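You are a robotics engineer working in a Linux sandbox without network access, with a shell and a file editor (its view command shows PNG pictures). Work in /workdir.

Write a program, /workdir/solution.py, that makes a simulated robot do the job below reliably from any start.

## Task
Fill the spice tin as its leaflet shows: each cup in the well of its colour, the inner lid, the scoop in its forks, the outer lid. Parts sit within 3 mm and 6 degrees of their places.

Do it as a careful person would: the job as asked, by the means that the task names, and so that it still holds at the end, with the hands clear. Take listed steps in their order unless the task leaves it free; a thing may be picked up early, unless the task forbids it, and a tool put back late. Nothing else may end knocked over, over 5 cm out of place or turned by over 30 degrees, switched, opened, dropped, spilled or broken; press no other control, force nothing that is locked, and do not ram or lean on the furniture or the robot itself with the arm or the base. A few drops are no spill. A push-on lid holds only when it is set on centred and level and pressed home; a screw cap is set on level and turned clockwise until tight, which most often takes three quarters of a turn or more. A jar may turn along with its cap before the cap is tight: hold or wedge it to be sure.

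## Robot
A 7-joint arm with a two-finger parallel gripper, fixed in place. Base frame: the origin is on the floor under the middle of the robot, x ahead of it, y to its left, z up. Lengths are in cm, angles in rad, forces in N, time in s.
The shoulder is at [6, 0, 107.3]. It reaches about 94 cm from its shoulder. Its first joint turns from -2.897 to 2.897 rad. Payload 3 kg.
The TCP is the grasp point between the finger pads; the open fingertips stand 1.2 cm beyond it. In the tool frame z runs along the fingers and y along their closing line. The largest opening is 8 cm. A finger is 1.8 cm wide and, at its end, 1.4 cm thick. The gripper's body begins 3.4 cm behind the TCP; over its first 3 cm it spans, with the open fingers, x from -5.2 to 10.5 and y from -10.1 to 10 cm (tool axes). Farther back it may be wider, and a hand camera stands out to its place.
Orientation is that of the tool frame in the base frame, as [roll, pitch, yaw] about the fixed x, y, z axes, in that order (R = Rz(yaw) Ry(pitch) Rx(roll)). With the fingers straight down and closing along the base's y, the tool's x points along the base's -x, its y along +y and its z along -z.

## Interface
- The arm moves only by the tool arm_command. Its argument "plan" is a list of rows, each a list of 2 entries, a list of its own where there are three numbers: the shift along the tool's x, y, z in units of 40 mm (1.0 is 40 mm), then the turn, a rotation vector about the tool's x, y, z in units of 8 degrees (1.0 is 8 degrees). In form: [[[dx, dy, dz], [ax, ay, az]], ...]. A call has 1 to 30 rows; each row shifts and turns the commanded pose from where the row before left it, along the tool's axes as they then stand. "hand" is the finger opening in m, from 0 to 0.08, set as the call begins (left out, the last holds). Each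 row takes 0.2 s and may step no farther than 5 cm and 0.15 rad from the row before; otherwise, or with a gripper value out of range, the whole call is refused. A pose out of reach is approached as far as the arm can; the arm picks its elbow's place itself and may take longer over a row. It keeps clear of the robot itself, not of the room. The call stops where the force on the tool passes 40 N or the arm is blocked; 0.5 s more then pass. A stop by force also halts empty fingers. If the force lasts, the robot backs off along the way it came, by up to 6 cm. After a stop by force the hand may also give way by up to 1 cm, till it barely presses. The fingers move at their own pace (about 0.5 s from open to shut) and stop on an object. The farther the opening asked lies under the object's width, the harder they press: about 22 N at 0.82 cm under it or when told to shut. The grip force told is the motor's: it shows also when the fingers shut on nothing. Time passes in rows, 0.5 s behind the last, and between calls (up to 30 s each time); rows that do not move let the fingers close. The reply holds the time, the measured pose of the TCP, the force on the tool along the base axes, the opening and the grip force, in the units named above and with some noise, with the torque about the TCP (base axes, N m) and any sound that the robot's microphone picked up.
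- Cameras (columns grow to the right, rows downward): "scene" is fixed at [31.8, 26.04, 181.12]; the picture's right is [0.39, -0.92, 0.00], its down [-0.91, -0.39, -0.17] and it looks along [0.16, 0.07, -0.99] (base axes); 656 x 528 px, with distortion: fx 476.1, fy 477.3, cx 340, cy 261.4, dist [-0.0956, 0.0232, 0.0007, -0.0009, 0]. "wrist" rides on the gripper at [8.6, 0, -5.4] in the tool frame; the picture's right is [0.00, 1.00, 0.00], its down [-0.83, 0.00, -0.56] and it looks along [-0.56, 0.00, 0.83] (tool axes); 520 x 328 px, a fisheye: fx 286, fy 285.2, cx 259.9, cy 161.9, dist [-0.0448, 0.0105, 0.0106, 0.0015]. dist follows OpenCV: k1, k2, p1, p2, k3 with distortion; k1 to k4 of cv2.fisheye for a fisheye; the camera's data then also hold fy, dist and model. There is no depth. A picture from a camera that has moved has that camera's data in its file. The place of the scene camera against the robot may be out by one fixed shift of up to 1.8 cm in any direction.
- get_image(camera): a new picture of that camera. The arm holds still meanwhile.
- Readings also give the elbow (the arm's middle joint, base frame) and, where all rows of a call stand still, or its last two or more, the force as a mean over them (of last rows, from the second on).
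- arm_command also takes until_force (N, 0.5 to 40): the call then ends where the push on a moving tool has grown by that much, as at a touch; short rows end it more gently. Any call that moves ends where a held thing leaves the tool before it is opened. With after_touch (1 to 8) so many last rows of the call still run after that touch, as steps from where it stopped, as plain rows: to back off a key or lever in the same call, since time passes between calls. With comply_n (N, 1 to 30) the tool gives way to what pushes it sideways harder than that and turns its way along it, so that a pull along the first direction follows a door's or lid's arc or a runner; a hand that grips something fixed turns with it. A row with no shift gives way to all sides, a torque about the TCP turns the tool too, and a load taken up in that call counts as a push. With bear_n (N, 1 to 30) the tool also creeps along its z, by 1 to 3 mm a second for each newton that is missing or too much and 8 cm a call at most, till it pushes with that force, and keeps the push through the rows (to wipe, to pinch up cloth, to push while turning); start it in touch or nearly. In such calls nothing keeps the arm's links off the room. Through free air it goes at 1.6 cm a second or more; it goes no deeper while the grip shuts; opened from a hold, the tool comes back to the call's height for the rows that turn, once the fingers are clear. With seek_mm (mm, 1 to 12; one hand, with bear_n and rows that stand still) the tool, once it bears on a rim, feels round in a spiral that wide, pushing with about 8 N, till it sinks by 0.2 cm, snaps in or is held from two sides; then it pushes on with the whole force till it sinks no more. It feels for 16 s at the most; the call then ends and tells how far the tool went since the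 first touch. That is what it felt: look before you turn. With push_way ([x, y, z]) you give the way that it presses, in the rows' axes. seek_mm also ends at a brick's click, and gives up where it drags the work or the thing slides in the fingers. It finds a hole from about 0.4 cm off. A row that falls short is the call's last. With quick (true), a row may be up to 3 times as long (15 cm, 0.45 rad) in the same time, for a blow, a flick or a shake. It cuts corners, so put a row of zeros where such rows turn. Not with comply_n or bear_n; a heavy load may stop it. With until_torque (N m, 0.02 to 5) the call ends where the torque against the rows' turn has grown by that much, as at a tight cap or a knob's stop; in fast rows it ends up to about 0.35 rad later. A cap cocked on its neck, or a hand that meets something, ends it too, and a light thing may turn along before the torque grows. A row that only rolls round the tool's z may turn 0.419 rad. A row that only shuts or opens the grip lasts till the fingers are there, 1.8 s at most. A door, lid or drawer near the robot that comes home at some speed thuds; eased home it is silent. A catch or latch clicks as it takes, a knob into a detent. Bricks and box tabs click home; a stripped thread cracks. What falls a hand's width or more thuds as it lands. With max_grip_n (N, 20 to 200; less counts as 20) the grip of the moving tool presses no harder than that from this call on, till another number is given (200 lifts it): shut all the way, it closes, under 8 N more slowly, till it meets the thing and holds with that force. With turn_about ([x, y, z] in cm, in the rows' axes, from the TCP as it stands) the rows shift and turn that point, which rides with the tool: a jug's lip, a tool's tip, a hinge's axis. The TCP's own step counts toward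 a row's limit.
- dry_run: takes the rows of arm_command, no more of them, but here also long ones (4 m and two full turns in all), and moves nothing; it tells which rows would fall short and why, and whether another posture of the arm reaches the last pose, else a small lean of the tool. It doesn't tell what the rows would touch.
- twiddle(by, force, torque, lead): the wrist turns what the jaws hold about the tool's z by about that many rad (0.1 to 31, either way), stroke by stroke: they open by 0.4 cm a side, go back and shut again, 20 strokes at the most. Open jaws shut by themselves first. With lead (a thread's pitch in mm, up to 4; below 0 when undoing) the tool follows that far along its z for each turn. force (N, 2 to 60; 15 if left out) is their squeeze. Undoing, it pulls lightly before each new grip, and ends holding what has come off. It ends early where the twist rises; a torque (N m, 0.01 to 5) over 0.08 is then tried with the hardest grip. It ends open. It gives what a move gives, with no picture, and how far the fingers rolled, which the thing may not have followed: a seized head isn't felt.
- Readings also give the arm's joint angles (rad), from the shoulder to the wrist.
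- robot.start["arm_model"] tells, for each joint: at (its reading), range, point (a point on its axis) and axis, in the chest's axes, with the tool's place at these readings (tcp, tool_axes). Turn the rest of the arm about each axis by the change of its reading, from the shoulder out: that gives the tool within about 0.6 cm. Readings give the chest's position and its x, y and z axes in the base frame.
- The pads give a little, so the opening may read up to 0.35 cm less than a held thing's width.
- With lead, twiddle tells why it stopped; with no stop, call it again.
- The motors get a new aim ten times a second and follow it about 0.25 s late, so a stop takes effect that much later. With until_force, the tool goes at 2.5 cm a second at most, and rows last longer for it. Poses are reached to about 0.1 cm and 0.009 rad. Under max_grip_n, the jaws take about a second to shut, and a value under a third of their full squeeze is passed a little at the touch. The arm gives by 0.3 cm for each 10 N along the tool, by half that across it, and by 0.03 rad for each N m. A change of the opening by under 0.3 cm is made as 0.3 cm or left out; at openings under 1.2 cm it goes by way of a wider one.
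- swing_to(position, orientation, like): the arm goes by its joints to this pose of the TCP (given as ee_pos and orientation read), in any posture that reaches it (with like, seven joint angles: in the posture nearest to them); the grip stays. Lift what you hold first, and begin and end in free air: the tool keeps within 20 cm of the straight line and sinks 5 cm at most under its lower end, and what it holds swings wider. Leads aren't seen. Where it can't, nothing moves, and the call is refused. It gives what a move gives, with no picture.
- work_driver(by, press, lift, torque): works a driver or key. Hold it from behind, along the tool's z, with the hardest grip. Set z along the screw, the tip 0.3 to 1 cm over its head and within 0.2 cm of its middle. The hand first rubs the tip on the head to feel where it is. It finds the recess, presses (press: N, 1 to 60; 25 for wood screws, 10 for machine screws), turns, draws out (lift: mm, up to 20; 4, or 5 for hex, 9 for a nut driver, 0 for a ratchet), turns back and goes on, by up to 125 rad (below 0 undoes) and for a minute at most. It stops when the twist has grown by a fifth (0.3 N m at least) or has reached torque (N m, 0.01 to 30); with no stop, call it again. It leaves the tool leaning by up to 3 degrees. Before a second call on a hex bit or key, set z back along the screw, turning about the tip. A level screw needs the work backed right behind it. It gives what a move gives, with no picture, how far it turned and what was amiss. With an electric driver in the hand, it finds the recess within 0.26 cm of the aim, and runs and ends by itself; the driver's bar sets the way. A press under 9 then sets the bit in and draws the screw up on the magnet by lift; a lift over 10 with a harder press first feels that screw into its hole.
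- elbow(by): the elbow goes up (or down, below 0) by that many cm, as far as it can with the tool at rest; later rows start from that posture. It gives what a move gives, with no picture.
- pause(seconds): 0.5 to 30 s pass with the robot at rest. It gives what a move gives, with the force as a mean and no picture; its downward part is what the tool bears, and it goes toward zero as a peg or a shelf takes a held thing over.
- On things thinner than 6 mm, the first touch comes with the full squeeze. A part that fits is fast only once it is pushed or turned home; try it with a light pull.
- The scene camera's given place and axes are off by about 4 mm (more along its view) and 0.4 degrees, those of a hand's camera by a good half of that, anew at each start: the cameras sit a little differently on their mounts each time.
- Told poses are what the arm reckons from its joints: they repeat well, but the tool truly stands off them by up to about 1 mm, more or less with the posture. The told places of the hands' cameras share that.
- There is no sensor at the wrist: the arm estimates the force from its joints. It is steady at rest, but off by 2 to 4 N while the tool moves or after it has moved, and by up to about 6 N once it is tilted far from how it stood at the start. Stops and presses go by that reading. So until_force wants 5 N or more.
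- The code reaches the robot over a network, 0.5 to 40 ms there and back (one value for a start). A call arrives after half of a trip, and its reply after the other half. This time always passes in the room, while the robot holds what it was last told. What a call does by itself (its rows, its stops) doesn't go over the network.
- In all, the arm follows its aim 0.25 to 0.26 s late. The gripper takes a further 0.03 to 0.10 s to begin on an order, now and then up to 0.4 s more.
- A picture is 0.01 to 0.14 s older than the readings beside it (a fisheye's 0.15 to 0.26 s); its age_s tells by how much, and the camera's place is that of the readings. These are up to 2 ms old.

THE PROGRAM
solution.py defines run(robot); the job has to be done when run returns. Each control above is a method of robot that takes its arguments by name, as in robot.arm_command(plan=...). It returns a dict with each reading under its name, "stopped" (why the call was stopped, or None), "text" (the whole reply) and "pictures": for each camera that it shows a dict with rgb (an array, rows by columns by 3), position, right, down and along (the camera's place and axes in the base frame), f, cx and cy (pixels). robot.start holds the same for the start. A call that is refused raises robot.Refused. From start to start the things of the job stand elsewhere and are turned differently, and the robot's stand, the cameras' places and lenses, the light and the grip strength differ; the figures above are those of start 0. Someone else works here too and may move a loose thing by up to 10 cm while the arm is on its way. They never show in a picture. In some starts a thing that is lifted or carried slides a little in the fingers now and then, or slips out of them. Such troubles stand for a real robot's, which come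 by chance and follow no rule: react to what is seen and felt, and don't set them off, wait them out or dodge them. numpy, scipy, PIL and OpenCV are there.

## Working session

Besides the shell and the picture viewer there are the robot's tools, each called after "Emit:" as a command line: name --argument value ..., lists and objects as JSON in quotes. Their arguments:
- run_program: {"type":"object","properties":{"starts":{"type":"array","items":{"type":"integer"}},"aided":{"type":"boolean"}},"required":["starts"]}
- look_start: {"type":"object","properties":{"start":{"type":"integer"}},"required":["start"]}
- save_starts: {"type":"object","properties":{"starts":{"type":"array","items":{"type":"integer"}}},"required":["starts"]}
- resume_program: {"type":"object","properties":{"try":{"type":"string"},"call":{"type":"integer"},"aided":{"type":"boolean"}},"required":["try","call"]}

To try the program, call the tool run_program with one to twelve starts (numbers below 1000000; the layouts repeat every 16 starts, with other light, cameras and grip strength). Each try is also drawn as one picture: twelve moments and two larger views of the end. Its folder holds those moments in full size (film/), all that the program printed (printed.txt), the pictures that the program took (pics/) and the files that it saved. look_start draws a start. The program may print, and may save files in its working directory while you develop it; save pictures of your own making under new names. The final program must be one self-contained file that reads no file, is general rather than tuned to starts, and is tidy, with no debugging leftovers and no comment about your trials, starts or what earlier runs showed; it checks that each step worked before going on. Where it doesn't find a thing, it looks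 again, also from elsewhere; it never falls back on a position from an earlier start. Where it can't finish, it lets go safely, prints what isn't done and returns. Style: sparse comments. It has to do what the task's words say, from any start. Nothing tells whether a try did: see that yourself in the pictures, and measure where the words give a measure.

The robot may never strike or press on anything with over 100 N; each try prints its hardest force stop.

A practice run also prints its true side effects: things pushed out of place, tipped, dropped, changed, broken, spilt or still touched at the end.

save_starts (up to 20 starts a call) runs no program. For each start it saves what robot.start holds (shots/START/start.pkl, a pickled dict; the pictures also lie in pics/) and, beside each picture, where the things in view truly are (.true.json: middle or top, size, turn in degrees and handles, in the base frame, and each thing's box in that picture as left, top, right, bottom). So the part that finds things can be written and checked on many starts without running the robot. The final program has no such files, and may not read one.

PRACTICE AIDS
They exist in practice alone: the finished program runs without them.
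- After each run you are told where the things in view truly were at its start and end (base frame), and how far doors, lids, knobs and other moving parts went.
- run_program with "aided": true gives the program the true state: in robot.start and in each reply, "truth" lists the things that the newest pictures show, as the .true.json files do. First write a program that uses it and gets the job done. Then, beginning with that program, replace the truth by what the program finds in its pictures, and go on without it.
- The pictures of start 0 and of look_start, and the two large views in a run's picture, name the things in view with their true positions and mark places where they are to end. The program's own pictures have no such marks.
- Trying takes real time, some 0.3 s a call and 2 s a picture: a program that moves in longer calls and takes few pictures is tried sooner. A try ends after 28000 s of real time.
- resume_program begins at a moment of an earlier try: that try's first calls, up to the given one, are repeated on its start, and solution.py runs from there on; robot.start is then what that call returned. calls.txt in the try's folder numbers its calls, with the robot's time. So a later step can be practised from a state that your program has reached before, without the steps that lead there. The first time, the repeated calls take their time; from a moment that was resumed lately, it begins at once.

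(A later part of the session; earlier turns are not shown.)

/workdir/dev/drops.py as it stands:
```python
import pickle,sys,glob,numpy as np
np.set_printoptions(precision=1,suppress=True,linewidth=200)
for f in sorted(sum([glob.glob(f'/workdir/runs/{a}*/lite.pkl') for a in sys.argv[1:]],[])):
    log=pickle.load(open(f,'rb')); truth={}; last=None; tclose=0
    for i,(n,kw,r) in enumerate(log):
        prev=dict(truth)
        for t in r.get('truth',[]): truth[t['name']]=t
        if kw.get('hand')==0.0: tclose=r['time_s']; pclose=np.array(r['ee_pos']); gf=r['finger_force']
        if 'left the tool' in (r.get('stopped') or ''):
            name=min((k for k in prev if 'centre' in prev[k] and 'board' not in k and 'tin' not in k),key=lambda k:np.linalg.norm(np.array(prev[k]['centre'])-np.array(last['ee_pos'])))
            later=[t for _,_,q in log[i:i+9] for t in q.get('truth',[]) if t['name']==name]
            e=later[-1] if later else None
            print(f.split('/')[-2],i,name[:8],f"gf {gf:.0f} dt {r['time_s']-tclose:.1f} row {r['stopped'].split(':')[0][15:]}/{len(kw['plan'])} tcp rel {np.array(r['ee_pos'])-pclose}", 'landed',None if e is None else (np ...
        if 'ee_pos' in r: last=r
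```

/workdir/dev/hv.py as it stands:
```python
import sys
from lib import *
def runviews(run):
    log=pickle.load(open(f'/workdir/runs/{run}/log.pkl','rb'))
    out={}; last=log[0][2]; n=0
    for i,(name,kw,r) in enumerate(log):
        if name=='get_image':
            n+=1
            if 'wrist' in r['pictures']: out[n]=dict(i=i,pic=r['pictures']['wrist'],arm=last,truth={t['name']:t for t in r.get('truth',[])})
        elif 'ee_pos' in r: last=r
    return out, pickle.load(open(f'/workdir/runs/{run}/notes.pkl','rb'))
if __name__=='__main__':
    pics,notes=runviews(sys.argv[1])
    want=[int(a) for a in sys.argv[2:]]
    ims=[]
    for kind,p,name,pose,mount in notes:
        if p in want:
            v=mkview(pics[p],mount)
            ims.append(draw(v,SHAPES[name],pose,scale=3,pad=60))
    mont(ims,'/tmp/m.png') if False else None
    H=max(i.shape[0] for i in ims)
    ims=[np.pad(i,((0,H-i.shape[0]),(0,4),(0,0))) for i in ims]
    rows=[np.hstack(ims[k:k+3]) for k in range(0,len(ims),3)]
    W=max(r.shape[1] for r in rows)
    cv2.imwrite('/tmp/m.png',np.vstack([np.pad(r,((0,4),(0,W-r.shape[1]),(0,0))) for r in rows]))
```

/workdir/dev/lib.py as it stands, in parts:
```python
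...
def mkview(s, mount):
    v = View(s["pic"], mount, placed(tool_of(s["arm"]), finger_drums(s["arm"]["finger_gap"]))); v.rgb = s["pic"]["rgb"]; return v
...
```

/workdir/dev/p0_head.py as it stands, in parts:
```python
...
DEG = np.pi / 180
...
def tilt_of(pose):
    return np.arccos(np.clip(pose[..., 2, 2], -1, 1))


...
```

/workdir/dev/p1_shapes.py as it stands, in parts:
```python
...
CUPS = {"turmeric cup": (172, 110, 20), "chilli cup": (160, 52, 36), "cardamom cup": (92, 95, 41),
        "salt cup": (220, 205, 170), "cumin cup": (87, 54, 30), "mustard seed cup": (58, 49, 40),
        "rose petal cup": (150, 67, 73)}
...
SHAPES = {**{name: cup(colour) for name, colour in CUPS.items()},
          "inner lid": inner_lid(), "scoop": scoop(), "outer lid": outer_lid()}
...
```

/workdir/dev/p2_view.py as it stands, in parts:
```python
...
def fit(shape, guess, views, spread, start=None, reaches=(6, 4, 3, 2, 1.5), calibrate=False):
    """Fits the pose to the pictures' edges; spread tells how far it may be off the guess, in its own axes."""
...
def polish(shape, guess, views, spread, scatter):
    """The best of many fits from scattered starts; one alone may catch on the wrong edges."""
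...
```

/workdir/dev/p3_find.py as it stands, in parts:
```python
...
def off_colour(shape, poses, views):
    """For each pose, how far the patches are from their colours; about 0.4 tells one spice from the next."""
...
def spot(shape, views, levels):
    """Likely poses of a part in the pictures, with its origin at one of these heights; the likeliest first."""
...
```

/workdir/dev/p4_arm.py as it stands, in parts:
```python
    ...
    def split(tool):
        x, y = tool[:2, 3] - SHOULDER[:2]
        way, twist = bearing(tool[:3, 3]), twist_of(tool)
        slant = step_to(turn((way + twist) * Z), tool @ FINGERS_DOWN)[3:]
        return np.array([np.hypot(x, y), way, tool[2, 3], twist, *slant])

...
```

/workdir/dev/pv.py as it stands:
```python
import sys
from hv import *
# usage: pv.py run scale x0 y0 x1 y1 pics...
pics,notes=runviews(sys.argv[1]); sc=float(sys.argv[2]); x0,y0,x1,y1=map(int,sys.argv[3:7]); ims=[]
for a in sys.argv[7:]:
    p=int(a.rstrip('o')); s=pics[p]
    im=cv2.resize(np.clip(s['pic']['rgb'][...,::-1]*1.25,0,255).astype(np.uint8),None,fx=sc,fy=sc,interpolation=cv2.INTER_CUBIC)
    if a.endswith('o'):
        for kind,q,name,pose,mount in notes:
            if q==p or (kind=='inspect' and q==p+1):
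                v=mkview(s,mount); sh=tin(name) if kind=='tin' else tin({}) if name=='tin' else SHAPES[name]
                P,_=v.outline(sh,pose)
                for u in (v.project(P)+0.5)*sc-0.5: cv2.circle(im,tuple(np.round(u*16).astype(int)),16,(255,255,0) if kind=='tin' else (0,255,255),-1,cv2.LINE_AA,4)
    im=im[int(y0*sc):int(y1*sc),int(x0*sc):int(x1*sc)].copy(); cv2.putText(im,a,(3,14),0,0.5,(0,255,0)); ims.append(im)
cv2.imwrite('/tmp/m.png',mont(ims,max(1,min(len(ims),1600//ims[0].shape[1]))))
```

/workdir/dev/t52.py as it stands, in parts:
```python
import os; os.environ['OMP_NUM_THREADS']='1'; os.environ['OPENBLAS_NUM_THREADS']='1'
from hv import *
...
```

```bash
cd /workdir/dev && python check.py 029 && python drops.py 029 && grep -H undisturbed ../runs/029*/debug.txt; echo; grep -n "" ../runs/029_start44/debug.txt | sed -n 18,60p | cut -c1-220
```

```text
029_start44      cups worst xy 199.01 z 73.9 tilt 90 | inner [ 10.98 -29.08  -3.4 ] t0 y119.0 | woode [ 23.69 -15.3   -3.9 ] t0 y118.0 | outer [-13.64  24.14  -2.8 ] t0 maxF 5
029_start48      cups worst xy 0.16 z 0.0 tilt 0 | inner [ 0.06 -0.08  0.  ] t0 y0.0 | woode [-0.   -0.06  0.  ] t0 y0.0 | outer [ 0.14 -0.01  0.  ] t0 maxF 3
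029_start49      cups worst xy 0.11 z 0.0 tilt 0 | inner [-0.14  0.    0.  ] t0 y0.0 | woode [-0.28  0.03  0.  ] t0 y0.0 | outer [-0.07  0.07  0.  ] t0 maxF 4
029_start50      cups worst xy 0.20 z 0.0 tilt 0 | inner [ 0.1  -0.01  0.  ] t0 y-1.0 | woode [ 0.14 -0.07  0.  ] t0 y0.0 | outer [ 0.09 -0.11  0.  ] t0 maxF 4
029_start51      cups worst xy 0.11 z 0.0 tilt 0 | inner [-0.   -0.14  0.  ] t0 y1.0 | woode [-0.01 -0.18  0.  ] t0 y1.0 | outer [-0.  0.  0.] t0 maxF 6
029_start52      cups worst xy 0.13 z 0.0 tilt 0 | inner [0. 0. 0.] t0 y0.0 | woode [-0.08  0.03  0.  ] t0 y0.0 | outer [-0.07  0.07  0.  ] t0 maxF 5
029_start53      cups worst xy 46.10 z 0.4 tilt 15 | inner [ 2.000e-02  3.342e+01 -3.400e+00] t0 y-174.0 | woode [-15.16  29.77  -3.9 ] t0 y-82.0 | outer [  5.76 -27.25  -2.8 ] t0 maxF 4
029_start54      cups worst xy 0.15 z 0.0 tilt 0 | inner [ 0.05 -0.09  0.  ] t0 y0.0 | woode [ 0.04 -0.22  0.  ] t0 y1.0 | outer [ 0.05 -0.09  0.  ] t0 maxF 8
029_start44 114 salt cup gf 31 dt 2.0 row 8/10 tcp rel [0.  0.  6.4] landed (array([-89.3, 159.3]), 2.3, 90)
029_start53 64 chilli c gf 27 dt 1.5 row 5/9 tcp rel [-0.  0.  5.] landed (array([0.2, 0.4]), 76.6, 0)
029_start53 81 chilli c gf 27 dt 1.6 row 5/9 tcp rel [-0. -0.  5.] landed (array([-0.6, -0.5]), 76.6, 0)
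029_start53 278 salt cup gf 27 dt 1.6 row 5/9 tcp rel [-0.  -0.   4.9] landed (array([ 0.2, -0.1]), 76.6, 0)
../runs/029_start48/debug.txt:[327 p93] undisturbed True score 0.60/0.35 [-0.04  0.03] -0.1
../runs/029_start49/debug.txt:[338 p99] undisturbed True score 0.50/0.28 [-0.1   0.07] 0.6
../runs/029_start50/debug.txt:[334 p96] undisturbed True score 0.61/0.29 [0.16 0.07] -0.2
../runs/029_start51/debug.txt:[368 p109] undisturbed True score 0.61/0.28 [-0.04 -0.06] 1.0
../runs/029_start52/debug.txt:[312 p91] undisturbed True score 0.53/0.34 [-0.06  0.08] 0.2
../runs/029_start54/debug.txt:[317 p91] undisturbed True score 0.51/0.27 [-0.02 -0.1 ] 0.9

18:[72 p29]   in place True [ 0.09 -0.07  0.03] [  2.67   0.66 163.44]
19:[76 p31] inspect chilli cup true [32.0, 59.4, 76.6] err [ 0.03 -0.07 -0.05] tilt 1.6/0 score 0.63/0.55
20:[76 p31]   grasp chilli cup [ 0.  -0.  -0.4] lean 0 twist -6 stretch 56.6
21:[85 p33]   hand tool in part [ 0.02 -0.01 -0.41] rot [ 0.07  0.12 -0.  ] score 0.68 gap 4.50 true [32.0, 59.4, 76.6] err [-0.01 -0.03 -0.07] tilt 0.4/0
22:[88 p34]   hand tool in part [ 0.05  0.01 -0.48] rot [0.16 0.06 0.  ] score 0.66 gap 4.50 true [62.3, 40.8, 82.2] err [ 0.03 -0.1  -0.02] tilt 0.3/1
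23:[88 p34]   tin true [67.9, 42.4, 76.4] err [ 0.01 -0.04  0.02] tilt 0.0/0 dyaw -0.5 score 0.60
24:[90 p35]   hand tool in part [-0.05 -0.   -0.45] rot [ 0.21  0.77 -0.  ] score 0.58 gap 4.50 true [62.4, 40.8, 78.3] err [ 0.06 -0.03  0.01] tilt 0.6/1
25:[92 p35]   lower height -0.04 twist -19 stretch 61.5 off [-0.02 -0.02] F [-0.5, 0.3, 0.2]
26:[100 p37] inspect chilli cup true [62.3, 40.7, 76.2] err [-0.05 -0.05  0.01] tilt 0.6/0 score 0.65/0.54
27:[100 p37]   tin true [67.9, 42.4, 76.4] err [-0.   -0.05  0.01] tilt 0.1/0 dyaw -0.5 score 0.59
28:[100 p37]   in place True [0.1  0.03 0.01] [ -0.57   0.61 163.5 ]
29:[104 p39] inspect salt cup true [38.0, 35.4, 76.2] err [ 0.03 -0.11  0.05] tilt 13.9/14 score 0.70/0.60
30:[104 p39]   grasp salt cup [ 0.08 -0.   -0.41] lean 6 twist 4 stretch 37.9
31:[113 p41]   hand tool in part [ 0.08  0.   -0.4 ] rot [0.04 8.08 0.  ] score 0.69 gap 4.52 true [38.0, 35.4, 76.2] err [-0.   -0.12  0.05] tilt 14.1/14
32:[114 p41] SOUND ['stopped in row 8: the held thing left the tool; the commanded pose is now the measured one']
33:[115 p41] SOUND ['heard: thud']
34:[129 p47] TROUBLE in inspect a place is out of sight
35:[152 p56] fallen salt cup NONE score 0.34/0.28
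36:[166 p63] survey {'card': 1, 'salt': 3, 'must': 3, 'inne': 1, 'scoo': 3} wrong: ['salt cup']
37:[184 p72] inspect salt cup NONE score 0.38/0.37
38:[196 p78] TROUBLE in inspect a place is out of sight
39:[199 p78] TROUBLE in inspect a place is out of sight
40:[221 p87] inspect salt cup NONE score 0.34/0.38
41:[239 p96] fallen salt cup NONE score 0.32/0.35
42:[253 p103] survey {'card': 1, 'salt': 2, 'must': 1, 'inne': 1, 'scoo': 3} wrong: ['salt cup']
43:[271 p112] inspect salt cup NONE score 0.38/0.26
44:[280 p116] TROUBLE in inspect a move fell short
45:[302 p125] inspect salt cup NONE score 0.34/0.36
46:[306 p126] swing [ 2.21 -0.81 -1.01  2.53 -0.72  1.22  0.58] [ 1.07 -0.42  0.03  2.58  0.01  0.98 -0.01] None [-0.04  0.01 -0.04]
47:[322 p134] fallen salt cup NONE score 0.34/0.31
```

```bash
cd /workdir/dev && grep -n "" ../runs/029_start53/debug.txt | sed -n 12,120p | cut -c1-220
```

```text
12:[50 p18]   in place True [-0.05  0.03  0.08] [  0.82  -2.1  -36.83]
13:[54 p20] inspect chilli cup true [11.8, 52.4, 76.6] err [-0.11  0.01  0.03] tilt 1.7/0 score 0.67/0.48
14:[54 p20]   grasp chilli cup [-0.33  0.   -0.8 ] lean 0 twist 6 stretch 44.5
15:[63 p22]   hand tool in part [-0.36 -0.01 -0.84] rot [-0.05 -0.    0.  ] score 0.75 gap 4.57 true [11.8, 52.4, 76.6] err [-0.13 -0.02  0.05] tilt 0.3/0
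16:[64 p22] SOUND ['stopped in row 5: the held thing left the tool; the commanded pose is now the measured one']
17:[71 p24] inspect chilli cup true [11.8, 52.4, 76.6] err [-0.13  0.05  0.01] tilt 1.8/0 score 0.62/0.51
18:[71 p24]   grasp chilli cup [0. 0. 0.] lean 0 twist 9 stretch 44.7
19:[80 p26]   hand tool in part [-0.01 -0.01 -0.02] rot [ 0.06 -0.34 -0.  ] score 0.70 gap 4.49 true [11.8, 52.4, 76.6] err [-0.16  0.07  0.04] tilt 0.2/0
20:[81 p26] SOUND ['stopped in row 5: the held thing left the tool; the commanded pose is now the measured one']
21:[88 p28] inspect chilli cup true [11.0, 51.9, 76.6] err [-0.16  0.05  0.09] tilt 1.2/0 score 0.71/0.54
22:[88 p28]   grasp chilli cup [-0.33 -0.    0.  ] lean 0 twist -8 stretch 43.8
23:[97 p30]   hand tool in part [-0.35 -0.02 -0.03] rot [ 0.05 -0.07  0.  ] score 0.71 gap 4.51 true [11.0, 51.9, 76.6] err [-0.2   0.05  0.07] tilt 0.1/0
24:[101 p31]   hand tool in part [-0.35  0.02 -0.02] rot [ 0.03 -0.1   0.  ] score 0.68 gap 4.51 true [57.1, 47.1, 82.3] err [-0.14  0.12  0.08] tilt 0.2/0
25:[101 p31]   tin true [52.4, 43.7, 76.4] err [-0.07  0.13  0.09] tilt 0.1/0 dyaw -0.2 score 0.68
26:[103 p32]   hand tool in part [-0.29  0.   -0.05] rot [ 0.06 -0.33  0.  ] score 0.74 gap 4.51 true [57.1, 47.2, 78.5] err [-0.18  0.07  0.04] tilt 0.5/0
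27:[108 p32]   lower height 0.69 twist -6 stretch 60.9 off [0.   0.04] F [-0.5, 1.0, -0.2]
28:[111 p33]   hand tool in part [-0.36 -0.01  0.01] rot [ 0.05  0.19 -0.  ] score 0.67 gap 4.51 true [57.1, 47.3, 82.1] err [-0.06  0.1   0.05] tilt 0.6/1
29:[111 p33]   tin true [52.4, 43.7, 76.4] err [-0.03  0.15  0.07] tilt 0.1/0 dyaw -0.1 score 0.69
30:[113 p34]   hand tool in part [-0.3 -0.  -0. ] rot [ 0.04 -0.13  0.  ] score 0.71 gap 4.51 true [57.1, 47.2, 78.4] err [-0.1   0.07  0.01] tilt 0.3/0
31:[115 p34]   lower height 0.03 twist -6 stretch 61.1 off [ 0.03 -0.  ] F [-0.2, -1.3, -0.4]
32:[123 p36] inspect chilli cup true [57.2, 47.2, 76.2] err [-0.15  0.15  0.09] tilt 1.7/0 score 0.66/0.51
33:[123 p36]   tin true [52.4, 43.7, 76.4] err [-0.04  0.15  0.08] tilt 0.1/0 dyaw -0.1 score 0.66
34:[123 p36]   in place True [ 0.04 -0.06  0.09] [  1.6   -0.68 -36.95]
35:[127 p38] inspect salt cup true [34.0, 47.4, 76.6] err [-0.13  0.04  0.2 ] tilt 2.2/0 score 0.57/0.53
36:[127 p38]   grasp salt cup [ 0.33  0.   -0.8 ] lean 0 twist -5 stretch 47.4
37:[136 p40]   hand tool in part [ 0.34 -0.01 -0.69] rot [-0.03  0.13  0.  ] score 0.69 gap 4.56 true [34.0, 47.5, 76.6] err [-0.12 -0.01  0.06] tilt 0.4/0
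38:[139 p41]   hand tool in part [ 0.51  0.01 -0.71] rot [-0.13  0.57  0.  ] score 0.70 gap 4.51 true [47.0, 46.1, 82.1] err [-0.1   0.13  0.09] tilt 0.4/0
39:[139 p41]   tin true [52.4, 43.7, 76.4] err [-0.08  0.16  0.07] tilt 0.0/0 dyaw -0.1 score 0.64
40:[141 p42]   hand tool in part [ 0.48 -0.01 -0.72] rot [-0.16  0.63  0.  ] score 0.56 gap 4.51 true [47.1, 46.1, 78.3] err [-0.14  0.08  0.13] tilt 0.1/0
41:[143 p42]   lower height 0.10 twist -71 stretch 53.9 off [-0.02  0.03] F [-0.2, 0.8, 0.4]
42:[151 p44] inspect salt cup true [47.1, 46.0, 76.2] err [-0.13  0.13  0.37] tilt 178.4/0 score 0.51/0.54
43:[151 p44]   tin true [52.4, 43.7, 76.4] err [-0.06  0.13  0.06] tilt 0.2/0 dyaw -0.0 score 0.62
44:[151 p44]   in place False [ 0.02 -0.05 -3.23] [175.56  35.75  -2.18]
45:[151 p44]   no grasp
46:[151 p44] neighbours False
47:[151 p44]   no grasp
48:[151 p44]   no grasp
49:[151 p44]   no grasp
50:[151 p44]   grasp salt cup [-0.37  0.   -3.2 ] lean 4 twist -74 stretch 54.1
51:[160 p46]   hand tool in part [-0.27  0.   -3.48] rot [   0.   -175.02   -0.  ] score 0.40 gap 4.45 true [47.1, 46.0, 76.2] err [-0.15  0.14  0.1 ] tilt 178.4/0
52:[163 p47]   hand tool in part [ 0.03  0.02 -3.44] rot [  -0.   -178.65    0.08] score 0.52 gap 4.45 true [34.0, 47.4, 82.0] err [-0.03  0.23  0.2 ] tilt 176.5/1
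53:[165 p47]   lower height 0.11 twist 0 stretch 47.6 off [0.01 0.03] F [1.3, -1.4, 2.5]
54:[173 p49] inspect salt cup true [33.9, 47.3, 76.6] err [-0.14 -0.02  0.13] tilt 0.4/0 score 0.62/0.56
55:[173 p49]   grasp salt cup [ 0.33  0.   -0.8 ] lean 0 twist 8 stretch 47.2
56:[182 p51]   hand tool in part [ 0.26 -0.   -0.71] rot [ 0.07 -0.1   0.  ] score 0.69 gap 4.57 true [33.9, 47.3, 76.6] err [-0.11 -0.01  0.05] tilt 0.4/0
57:[185 p52]   hand tool in part [ 0.27 -0.01 -0.79] rot [ 0.07  0.33 -0.  ] score 0.60 gap 4.57 true [47.2, 46.1, 82.1] err [-0.14  0.06  0.14] tilt 0.2/0
58:[185 p52]   tin true [52.4, 43.7, 76.4] err [-0.07  0.16  0.1 ] tilt 0.0/0 dyaw -0.2 score 0.64
59:[187 p53]   hand tool in part [ 0.26 -0.   -0.77] rot [ 0.06  0.38 -0.  ] score 0.54 gap 4.57 true [47.2, 46.0, 78.4] err [-0.17  0.14  0.04] tilt 0.3/0
60:[189 p53]   lower height 0.10 twist -71 stretch 53.9 off [0.02 0.  ] F [0.3, -0.7, 0.5]
61:[197 p55] inspect salt cup true [47.1, 46.0, 76.2] err [-0.11  0.13  0.41] tilt 178.7/0 score 0.50/0.57
62:[197 p55]   tin true [52.4, 43.7, 76.4] err [-0.06  0.14  0.08] tilt 0.1/0 dyaw -0.1 score 0.62
63:[197 p55]   in place False [ 0.07 -0.03 -3.19] [175.32  35.76   1.24]
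64:[197 p55]   no grasp
65:[197 p55] neighbours False
66:[197 p55]   no grasp
67:[197 p55]   no grasp
68:[197 p55]   no grasp
69:[197 p55]   grasp salt cup [-0.45  0.   -3.19] lean 12 twist -68 stretch 55.5
70:[206 p57]   hand tool in part [-0.36  0.01 -3.48] rot [  -0.01 -167.55    0.06] score 0.48 gap 4.54 true [47.1, 46.0, 76.2] err [-0.11  0.13  0.15] tilt 179.7/0
71:[209 p58]   hand tool in part [-0.4  -0.   -3.26] rot [   0.   -164.85    0.  ] score 0.49 gap 4.54 true [34.0, 47.4, 82.0] err [-0.12  0.09  0.38] tilt 177.3/0
72:[212 p58]   lower height 0.26 twist 0 stretch 52.8 off [0.06 0.1 ] F [-1.3, 1.0, 1.1]
73:[220 p60] inspect salt cup true [34.0, 47.5, 76.6] err [-0.09  0.07  0.12] tilt 0.5/0 score 0.63/0.56
74:[220 p60]   grasp salt cup [ 0.33  0.   -0.8 ] lean 0 twist -19 stretch 47.5
75:[229 p62]   hand tool in part [ 0.27  0.   -0.79] rot [-0.14  0.24  0.  ] score 0.66 gap 4.57 true [34.0, 47.6, 76.6] err [-0.06  0.02  0.03] tilt 0.3/0
76:[232 p63]   hand tool in part [ 0.29  0.02 -0.85] rot [-0.17  0.5   0.  ] score 0.63 gap 4.57 true [47.1, 46.1, 82.2] err [-0.07  0.06  0.08] tilt 0.4/0
77:[232 p63]   tin true [52.4, 43.7, 76.4] err [-0.06  0.15  0.07] tilt 0.1/0 dyaw -0.1 score 0.64
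78:[234 p64]   hand tool in part [ 0.34 -0.   -0.86] rot [-0.2   0.36 -0.  ] score 0.57 gap 4.57 true [47.1, 46.0, 78.3] err [-0.13  0.16  0.08] tilt 0.0/0
79:[237 p64]   lower height 0.10 twist -71 stretch 53.9 off [0.04 0.01] F [1.2, -0.4, -0.9]
80:[245 p66] inspect salt cup true [47.2, 46.0, 76.2] err [-0.12  0.13  0.34] tilt 178.7/0 score 0.51/0.56
81:[245 p66]   tin true [52.5, 43.7, 76.4] err [-0.14  0.15  0.08] tilt 0.1/0 dyaw -0.1 score 0.62
82:[245 p66]   in place False [-0.01 -0.06 -3.26] [175.17  35.75   0.5 ]
83:[245 p66]   no grasp
84:[245 p66] neighbours False
85:[245 p66]   no grasp
86:[245 p66]   no grasp
87:[245 p66]   no grasp
88:[245 p66]   grasp salt cup [-0.45 -0.   -3.19] lean 12 twist -75 stretch 55.1
89:[254 p68]   hand tool in part [-0.32  0.01 -3.38] rot [  -0.   -168.36    0.02] score 0.47 gap 4.56 true [47.2, 46.0, 76.2] err [-0.14  0.11  0.14] tilt 179.8/0
90:[257 p69]   hand tool in part [ 0.14  0.01 -3.55] rot [   0.   -173.34   -0.01] score 0.50 gap 4.56 true [34.0, 47.5, 82.0] err [ 0.07  0.27 -0.03] tilt 174.9/0
91:[260 p69]   lower height -0.06 twist 1 stretch 49.4 off [0.08 0.09] F [-0.9, -0.9, -1.2]
92:[268 p71] inspect salt cup true [33.9, 47.2, 76.6] err [-0.15  0.11  0.14] tilt 0.4/0 score 0.64/0.54
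93:[268 p71]   grasp salt cup [0. 0. 0.] lean 0 twist 8 stretch 46.8
94:[277 p73]   hand tool in part [0.03 0.   0.01] rot [-0.04  0.04  0.  ] score 0.66 gap 4.49 true [33.9, 47.2, 76.6] err [-0.13  0.07  0.08] tilt 0.4/0
95:[278 p73] SOUND ['stopped in row 5: the held thing left the tool; the commanded pose is now the measured one']
96:[285 p75] inspect salt cup true [34.0, 47.1, 76.6] err [-0.12  0.01  0.19] tilt 1.7/0 score 0.57/0.52
97:[285 p75]   grasp salt cup [0.33 0.   0.  ] lean 0 twist 2 stretch 47.0
98:[294 p77]   hand tool in part [ 0.25 -0.    0.01] rot [ 0.04 -0.17  0.  ] score 0.63 gap 4.49 true [34.0, 47.1, 76.6] err [-0.12  0.03  0.08] tilt 0.3/0
99:[297 p78]   hand tool in part [ 0.26 -0.01 -0.02] rot [ 0.07  0.31 -0.  ] score 0.65 gap 4.49 true [47.1, 46.0, 82.1] err [-0.08  0.13  0.06] tilt 0.1/0
100:[297 p78]   tin true [52.5, 43.7, 76.4] err [-0.13  0.15  0.07] tilt 0.1/0 dyaw -0.0 score 0.61
101:[299 p79]   hand tool in part [ 0.27  0.02 -0.02] rot [ 0.08  0.26 -0.  ] score 0.53 gap 4.49 true [47.2, 46.0, 78.3] err [-0.17  0.12  0.08] tilt 0.1/0
102:[301 p79]   lower height 0.10 twist -71 stretch 53.8 off [-0.    0.03] F [-0.3, -1.0, 0.2]
103:[309 p81] inspect salt cup true [47.2, 46.0, 76.2] err [-0.18  0.14  0.34] tilt 178.1/0 score 0.51/0.57
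104:[309 p81]   tin true [52.5, 43.7, 76.4] err [-0.11  0.12  0.06] tilt 0.1/0 dyaw -0.1 score 0.60
105:[309 p81]   in place False [ 0.11 -0.07 -3.26] [174.89  35.65   1.75]
106:[309 p81]   no grasp
107:[309 p81] neighbours False
108:[309 p81]   no grasp
109:[309 p81]   no grasp
110:[309 p81]   no grasp
111:[309 p81]   grasp salt cup [-0.37  0.   -2.6 ] lean 4 twist -68 stretch 54.4
112:[318 p83]   hand tool in part [-0.24  0.01 -2.83] rot [  -0.   -175.95    0.04] score 0.39 gap 4.51 true [47.2, 46.0, 76.2] err [-0.15  0.08  0.07] tilt 179.6/0
113:[321 p84]   hand tool in part [-0.04 -0.01 -2.74] rot [  -0.   -178.37    0.07] score 0.51 gap 4.49 true [33.9, 47.4, 82.1] err [0.02 0.22 0.13] tilt 177.7/0
114:[323 p84]   lower height 0.11 twist 1 stretch 47.7 off [-0.02 -0.05] F [-0.1, 1.7, 1.9]
115:[331 p86] inspect salt cup true [33.8, 47.2, 76.6] err [-0.07  0.03  0.14] tilt 0.3/0 score 0.62/0.54
116:[331 p86]   grasp salt cup [-0.   0.  -0.4] lean 0 twist -6 stretch 46.7
117:[340 p88]   hand tool in part [-0.01  0.01 -0.4 ] rot [ 0.   -0.02 -0.  ] score 0.68 gap 4.52 true [33.9, 47.2, 76.6] err [-0.17  0.02  0.05] tilt 0.3/0
118:[343 p89]   hand tool in part [ 0.01  0.   -0.44] rot [ 0.01  0.27 -0.  ] score 0.62 gap 4.52 true [47.2, 45.9, 82.0] err [-0.1   0.17  0.13] tilt 0.4/0
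119:[343 p89]   tin true [52.5, 43.7, 76.4] err [-0.14  0.17  0.08] tilt 0.1/0 dyaw -0.0 score 0.64
120:[345 p90]   hand tool in part [ 0.02  0.02 -0.45] rot [-0.04  0.32 -0.  ] score 0.54 gap 4.52 true [47.2, 46.0, 78.3] err [-0.12  0.13  0.1 ] tilt 0.4/0
```

```bash
cd /workdir/dev && python drops.py 0 | cut -c1-170; ls ../runs/*/log.pkl | tr '\n' ' '
```

```text
019_start0 98 turmeric gf 22 dt 8.7 row 9/10 tcp rel [-2.1 21.8  2.2] landed (array([ 0. , -0.2]), 76.2, 0)
020_start0 74 turmeric gf 22 dt 1.8 row 7/10 tcp rel [-0.   0.1  6. ] landed (array([-35.8, 116.7]), 1.8, 0)
020_start5 204 chilli c gf 39 dt 1.6 row 5/10 tcp rel [-0.1 -0.   5. ] landed (array([ 0.2, -0.8]), 76.3, 168)
022_start35 323 wooden s gf 30 dt 2.0 row 8/10 tcp rel [0.1 0.1 6.6] landed (array([ 0.2, -0.1]), 75.9, 0)
023_start38 69 wooden s gf 27 dt 5.0 row 9/23 tcp rel [10.2 -8.2  6.7] landed (array([-0.7,  2. ]), 75.3, 0)
024_start44 173 turmeric gf 31 dt 2.1 row 8/9 tcp rel [-0.   0.   5.6] landed (array([-0.6, -0.1]), 76.6, 0)
028_start44 138 outer li gf 31 dt 2.6 row 10/12 tcp rel [0.  0.  8.5] landed (array([0.2, 0.1]), 77.7, 0)
029_start44 114 salt cup gf 31 dt 2.0 row 8/10 tcp rel [0.  0.  6.4] landed (array([-89.3, 159.3]), 2.3, 90)
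029_start53 64 chilli c gf 27 dt 1.5 row 5/9 tcp rel [-0.  0.  5.] landed (array([0.2, 0.4]), 76.6, 0)
029_start53 81 chilli c gf 27 dt 1.6 row 5/9 tcp rel [-0. -0.  5.] landed (array([-0.6, -0.5]), 76.6, 0)
029_start53 278 salt cup gf 27 dt 1.6 row 5/9 tcp rel [-0.  -0.   4.9] landed (array([ 0.2, -0.1]), 76.6, 0)
../runs/006_start10/log.pkl ../runs/006_start15/log.pkl ../runs/006_start4/log.pkl ../runs/006_start6/log.pkl ../runs/007_start16/log.pkl ../runs/007_start17/log.pkl ../runs/007_start18/log.pkl ../runs/007_start19/log.pkl ../runs/007_start21/log.pkl ../runs/007_start23/log.pkl ../runs/007_start24/log.pkl ../runs/007_start25/log.pkl ../runs/007_start27/log.pkl ../runs/007_start28/log.pkl ../runs/007_start29/log.pkl ../runs/007_start30/log.pkl ../runs/008_start0/log.pkl ../runs/019_start0/log.pkl ../runs/019_start5/log.pkl ../runs/020_start0/log.pkl ../runs/020_start5/log.pkl ../runs/021_start12/log.pkl ../runs/021_start14/log.pkl ../runs/021_start21/log.pkl ../runs/022_start32/log.pkl ../runs/022_start33/log.pkl ../runs/022_start34/log.pkl ../runs/022_start35/log.pkl ../runs/022_start36/log.pkl ../runs/022_start37/log.pkl ../runs/022_start38/log.pkl ../runs/022_start39/log.pkl ../runs/023_start35/log.pkl ../runs/023_start36/log.pkl ../runs/023_start38/log.pkl ../runs/023_start40/log.pkl ../runs/024_start40/log.pkl ../runs/024_start41/log.pkl ../runs/024_start42/log.pkl ../runs/024_start43/log.pkl ../runs/024_start44/log.pkl ../runs/024_start45/log.pkl ../runs/024_start46/log.pkl ../runs/024_start47/log.pkl ../runs/026_start38/log.pkl ../runs/026_start42/log.pkl ../runs/026_start44/log.pkl ../runs/027_start38/log.pkl ../runs/027_start42/log.pkl ../runs/027_start44/log.pkl ../runs/028_start38/log.pkl ../runs/028_start42/log.pkl ../runs/028_start44/log.pkl ../runs/029_start44/log.pkl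 ../runs/029_start48/log.pkl ../runs/029_start49/log.pkl ../runs/029_start50/log.pkl ../runs/029_start51/log.pkl ../runs/029_start52/log.pkl ../runs/029_start53/log.pkl ../runs/029_start54/log.pkl 
```

```bash
cd /workdir/dev && python pv.py 029_start53 3 160 70 360 270 37 38 43 44 54 55 65 66
```

```text
(no output)
```

View /tmp/m.png

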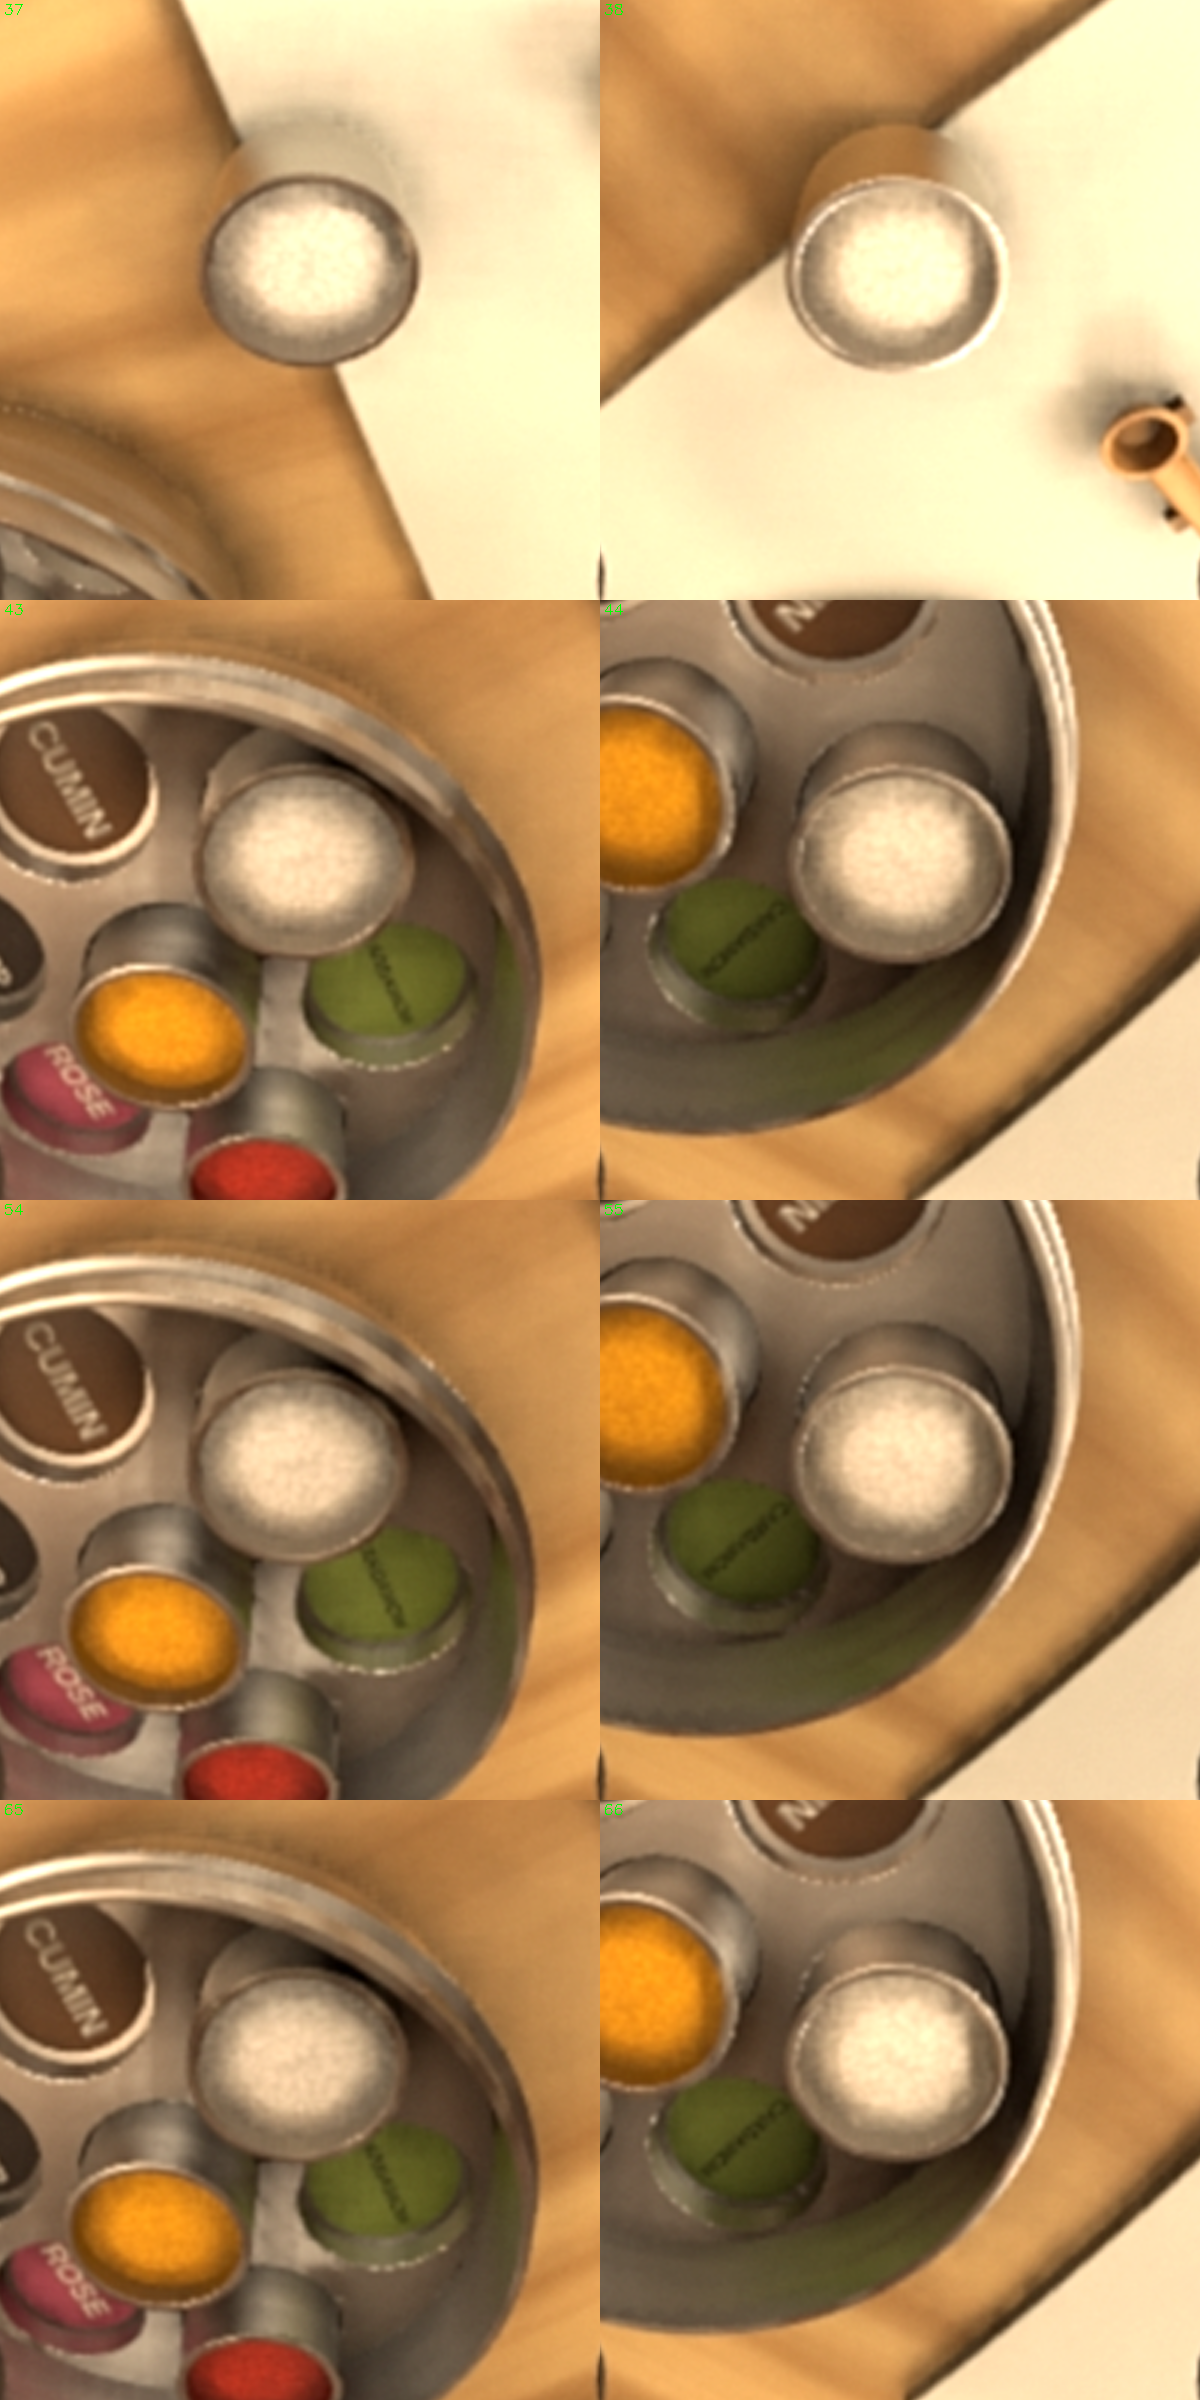

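```bash
cd /workdir/runs && grep -h "^\[.*\(inspect\|fallen\) .* cup true" 02[0-9]*/debug.txt | awk '{n=$4; for(i=1;i<=NF;i++){if($i=="tilt")t=$(i+1); if($i=="score")s=$(i+1)}; split(t,a,"/"); split(s,b,"/"); if(b[2]!="") print n, $3, a[1], a[2], b[1], b[2]}' > /tmp/sc.txt; python - <<'EOF'
import numpy as np
rows=[l.split() for l in open('/tmp/sc.txt')]
for n in sorted({r[0] for r in rows}):
    up=np.array([[float(r[4]),float(r[5])] for r in rows if r[0]==n and float(r[3])<30])
    d=up[:,0]-up[:,1]
    print(n,len(up),'score min %.2f p5 %.2f med %.2f'%(up[:,0].min(),np.percentile(up[:,0],5),np.median(up[:,0])),'margin min %.2f med %.2f'%(d.min(),np.median(d)))
for r in rows:
    if float(r[3])>=30: print(r)
EOF
grep -n "chilli" 020_start5/debug.txt | cut -c1-200 | tail -30
```

```text
cardamom 42 score min 0.54 p5 0.57 med 0.65 margin min 0.04 med 0.11
chilli 58 score min 0.52 p5 0.56 med 0.66 margin min -0.01 med 0.12
cumin 45 score min 0.59 p5 0.60 med 0.67 margin min 0.07 med 0.13
mustard 46 score min 0.56 p5 0.58 med 0.67 margin min 0.04 med 0.11
rose 45 score min 0.51 p5 0.54 med 0.64 margin min 0.01 med 0.10
salt 63 score min 0.48 p5 0.51 med 0.60 margin min -0.07 med 0.06
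turmeric 72 score min 0.53 p5 0.56 med 0.62 margin min 0.02 med 0.09
['turmeric', 'fallen', '90.3', '90', '0.64', '0.49']
['turmeric', 'fallen', '90.2', '90', '0.61', '0.44']
['chilli', 'fallen', '92.0', '91', '0.57', '0.45']
['chilli', 'fallen', '165.5', '166', '0.62', '0.47']
['chilli', 'fallen', '167.0', '168', '0.63', '0.47']
['turmeric', 'fallen', '90.0', '90', '0.59', '0.35']
['chilli', 'fallen', '90.9', '90', '0.58', '0.45']
['chilli', 'fallen', '179.5', '180', '0.62', '0.46']
['chilli', 'fallen', '90.1', '90', '0.54', '0.40']
['salt', 'fallen', '90.2', '90', '0.62', '0.42']
['turmeric', 'fallen', '179.5', '180', '0.64', '0.49']
['chilli', 'fallen', '91.3', '91', '0.57', '0.43']
['chilli', 'fallen', '164.2', '165', '0.61', '0.50']
27:[117 p37] inspect chilli cup true [11.8, 52.4, 76.6] err [ 0.01  0.06 -0.05] tilt 1.5/0 score 0.72/0.55
28:[117 p37]   grasp chilli cup [ 0.42  0.   -0.97] lean 44 twist 13 stretch 61.5
32:[141 p43] inspect chilli cup NONE score 0.82/0.85
33:[154 p49] fallen chilli cup true [10.7, 51.5, 77.1] err [-0.03 -0.01 -0.01] tilt 92.0/91 score 0.57/0.45
34:[154 p49]   grasp chilli cup [ 0.45  0.   -1.8 ] lean 42 twist -25 stretch 58.4
38:[174 p52] ======== toppled chilli cup
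39:[180 p55] inspect chilli cup NONE score 0.52/0.59
41:[194 p61] fallen chilli cup true [9.1, 50.4, 76.3] err [0.03 0.01 0.03] tilt 165.5/166 score 0.62/0.47
43:[194 p61]   grasp chilli cup [-0.47  0.   -2.97] lean 38 twist -26 stretch 56.4
46:[213 p66] inspect chilli cup NONE score 0.47/0.75
47:[226 p72] fallen chilli cup true [9.3, 49.7, 76.3] err [-0.01  0.08 -0.03] tilt 167.0/168 score 0.63/0.47
49:[226 p72]   grasp chilli cup [-0.47  0.   -2.97] lean 40 twist -24 stretch 56.5
54:[252 p78] inspect chilli cup NONE score 0.72/0.71
55:[265 p84] fallen chilli cup NONE score 0.72/0.71
57:[286 p94] inspect chilli cup NONE score 0.72/0.71
58:[305 p103] fallen chilli cup NONE score 0.61/0.51
60:[325 p113] inspect chilli cup NONE score 0.61/0.51
62:[340 p119] fallen chilli cup NONE score 0.61/0.51
```

```bash
cd /workdir/dev && cat > t53.py <<'EOF'
import os; os.environ['OMP_NUM_THREADS']='1'; os.environ['OPENBLAS_NUM_THREADS']='1'
from hv import *
from multiprocessing import Pool
import glob
def ev(run):
    pics,notes=runviews(run); out=[]; rng=np.random.default_rng(1)
    ins=[n for n in notes if n[0]=='inspect' and n[2] in CUPS]
    for k in rng.choice(len(ins),min(5,len(ins)),replace=False):
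        n=ins[k]; T={}
        for p in range(1,n[1]+1): T.update(pics[p]['truth'])
        views=[mkview(pics[p],n[4]) for p in (n[1]-1,n[1])]
        for name in CUPS:
            sh=SHAPES[name]
            for c in spot(sh,views,[sh.level,sh.level+3.5])[:2]:
                if name in T and np.linalg.norm(c[:2,3]-T[name]['centre'][:2])<2: continue
                sc=np.array(sh.spread)*[0.1,0.1,0.3,1,1,0.1]
                a=polish(sh,c,views,sh.spread,sc)
                if a.score<0.33: continue
                b=polish(sh,a.pose@sh.flip,views,sh.spread,sc)
                near=min((t for t in T.values() if 'centre' in t and 'board' not in t['name']),key=lambda t:np.linalg.norm(a.pose[:2,3]-t['centre'][:2]))
                e=[min(fit(sh,f.pose,[v],[1e-3]*6,reaches=(1.5,)).score for v in views) for f in (a,b)]
                out.append(f"{run} p{n[1]} {name[:5]} up {a.score:.2f} each {e[0]:.2f} miss {off_colour(sh,[a.pose],views)[0]:.2f} tilt {tilt_of(a.pose)/DEG:.0f} z {a.pose[2,3]:.1f} | flip {b.score:.2f} each {e[1]:.2f} | near {near['name'].replace(' ','_')} {np.linalg.norm(a.pose[:2,3]-near['centre'][:2]):.1f}")
    return "\n".join(out)
if __name__=='__main__':
    with Pool(2) as p:
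        for s in p.imap(ev,sorted(f.split('/')[-2] for f in glob.glob('/workdir/runs/02[249]*/log.pkl'))): print(s,flush=True)
EOF
timeout 570 python t53.py > /tmp/t53.txt; wc -l /tmp/t53.txt; cut -d' ' -f1 /tmp/t53.txt | sort -u | wc -l; awk '$7>0.28 && $9<0.3 {print}' /tmp/t53.txt | sort -k5,5nr | head -40
```

```text
177 /tmp/t53.txt
24
022_start36 p50 musta up 0.58 each 0.56 miss 0.27 tilt 0 z 78.0 | flip 0.59 each 0.55 | near salt_cup 0.1
024_start41 p12 carda up 0.57 each 0.45 miss 0.05 tilt 2 z 78.6 | flip 0.53 each 0.41 | near cardamom_cup 0.1
022_start39 p50 musta up 0.53 each 0.52 miss 0.28 tilt 1 z 78.0 | flip 0.51 each 0.49 | near salt_cup 0.1
029_start52 p50 musta up 0.53 each 0.47 miss 0.26 tilt 0 z 78.1 | flip 0.56 each 0.48 | near salt_cup 0.1
024_start43 p45 musta up 0.48 each 0.46 miss 0.28 tilt 4 z 78.1 | flip 0.48 each 0.46 | near salt_cup 0.1
029_start51 p34 carda up 0.46 each 0.46 miss 0.14 tilt 8 z 76.1 | flip 0.49 each 0.42 | near chilli_cup 5.8
022_start35 p28 chill up 0.44 each 0.36 miss 0.16 tilt 10 z 81.6 | flip 0.43 each 0.00 | near chilli_cup 3.8
022_start35 p58 musta up 0.44 each 0.40 miss 0.28 tilt 1 z 78.0 | flip 0.44 each 0.39 | near salt_cup 0.1
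029_start44 p72 salt  up 0.43 each 0.40 miss 0.06 tilt 5 z 79.1 | flip 0.43 each 0.00 | near red_tiffin_tin 3.4
022_start39 p12 carda up 0.42 each 0.36 miss 0.10 tilt 13 z 79.6 | flip 0.46 each 0.00 | near cardamom_cup 3.1
022_start39 p64 musta up 0.41 each 0.35 miss 0.09 tilt 13 z 80.6 | flip 0.40 each 0.37 | near mustard_seed_cup 3.1
024_start40 p12 carda up 0.41 each 0.40 miss 0.06 tilt 3 z 78.8 | flip 0.43 each 0.40 | near cardamom_cup 0.8
024_start42 p50 salt  up 0.39 each 0.33 miss 0.10 tilt 13 z 78.5 | flip 0.39 each 0.34 | near spice_tin_leaflet 8.3
024_start46 p28 salt  up 0.39 each 0.30 miss 0.17 tilt 16 z 78.9 | flip 0.39 each 0.30 | near red_tiffin_tin 3.4
029_start49 p42 carda up 0.39 each 0.30 miss 0.08 tilt 19 z 76.0 | flip 0.38 each 0.29 | near round_spice_tin 5.5
024_start44 p12 cumin up 0.38 each 0.34 miss 0.15 tilt 9 z 81.9 | flip 0.40 each 0.32 | near rose_petal_cup 0.1
029_start44 p12 cumin up 0.38 each 0.33 miss 0.14 tilt 5 z 81.9 | flip 0.41 each 0.35 | near rose_petal_cup 0.1
022_start32 p12 carda up 0.37 each 0.34 miss 0.09 tilt 3 z 79.1 | flip 0.46 each 0.42 | near cardamom_cup 1.2
024_start42 p12 carda up 0.37 each 0.34 miss 0.06 tilt 4 z 75.8 | flip 0.42 each 0.41 | near round_spice_tin 5.7
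022_start39 p28 salt  up 0.35 each 0.32 miss 0.16 tilt 12 z 77.6 | flip 0.38 each 0.34 | near round_spice_tin 4.1
024_start43 p12 rose  up 0.35 each 0.31 miss 0.10 tilt 12 z 81.3 | flip 0.34 each 0.00 | near rose_petal_cup 4.4
024_start46 p12 musta up 0.35 each 0.33 miss 0.19 tilt 6 z 82.0 | flip 0.34 each 0.33 | near cumin_cup 0.3
024_start42 p34 salt  up 0.34 each 0.32 miss 0.04 tilt 25 z 78.6 | flip 0.32 each 0.00 | near spice_tin_leaflet 14.8
```

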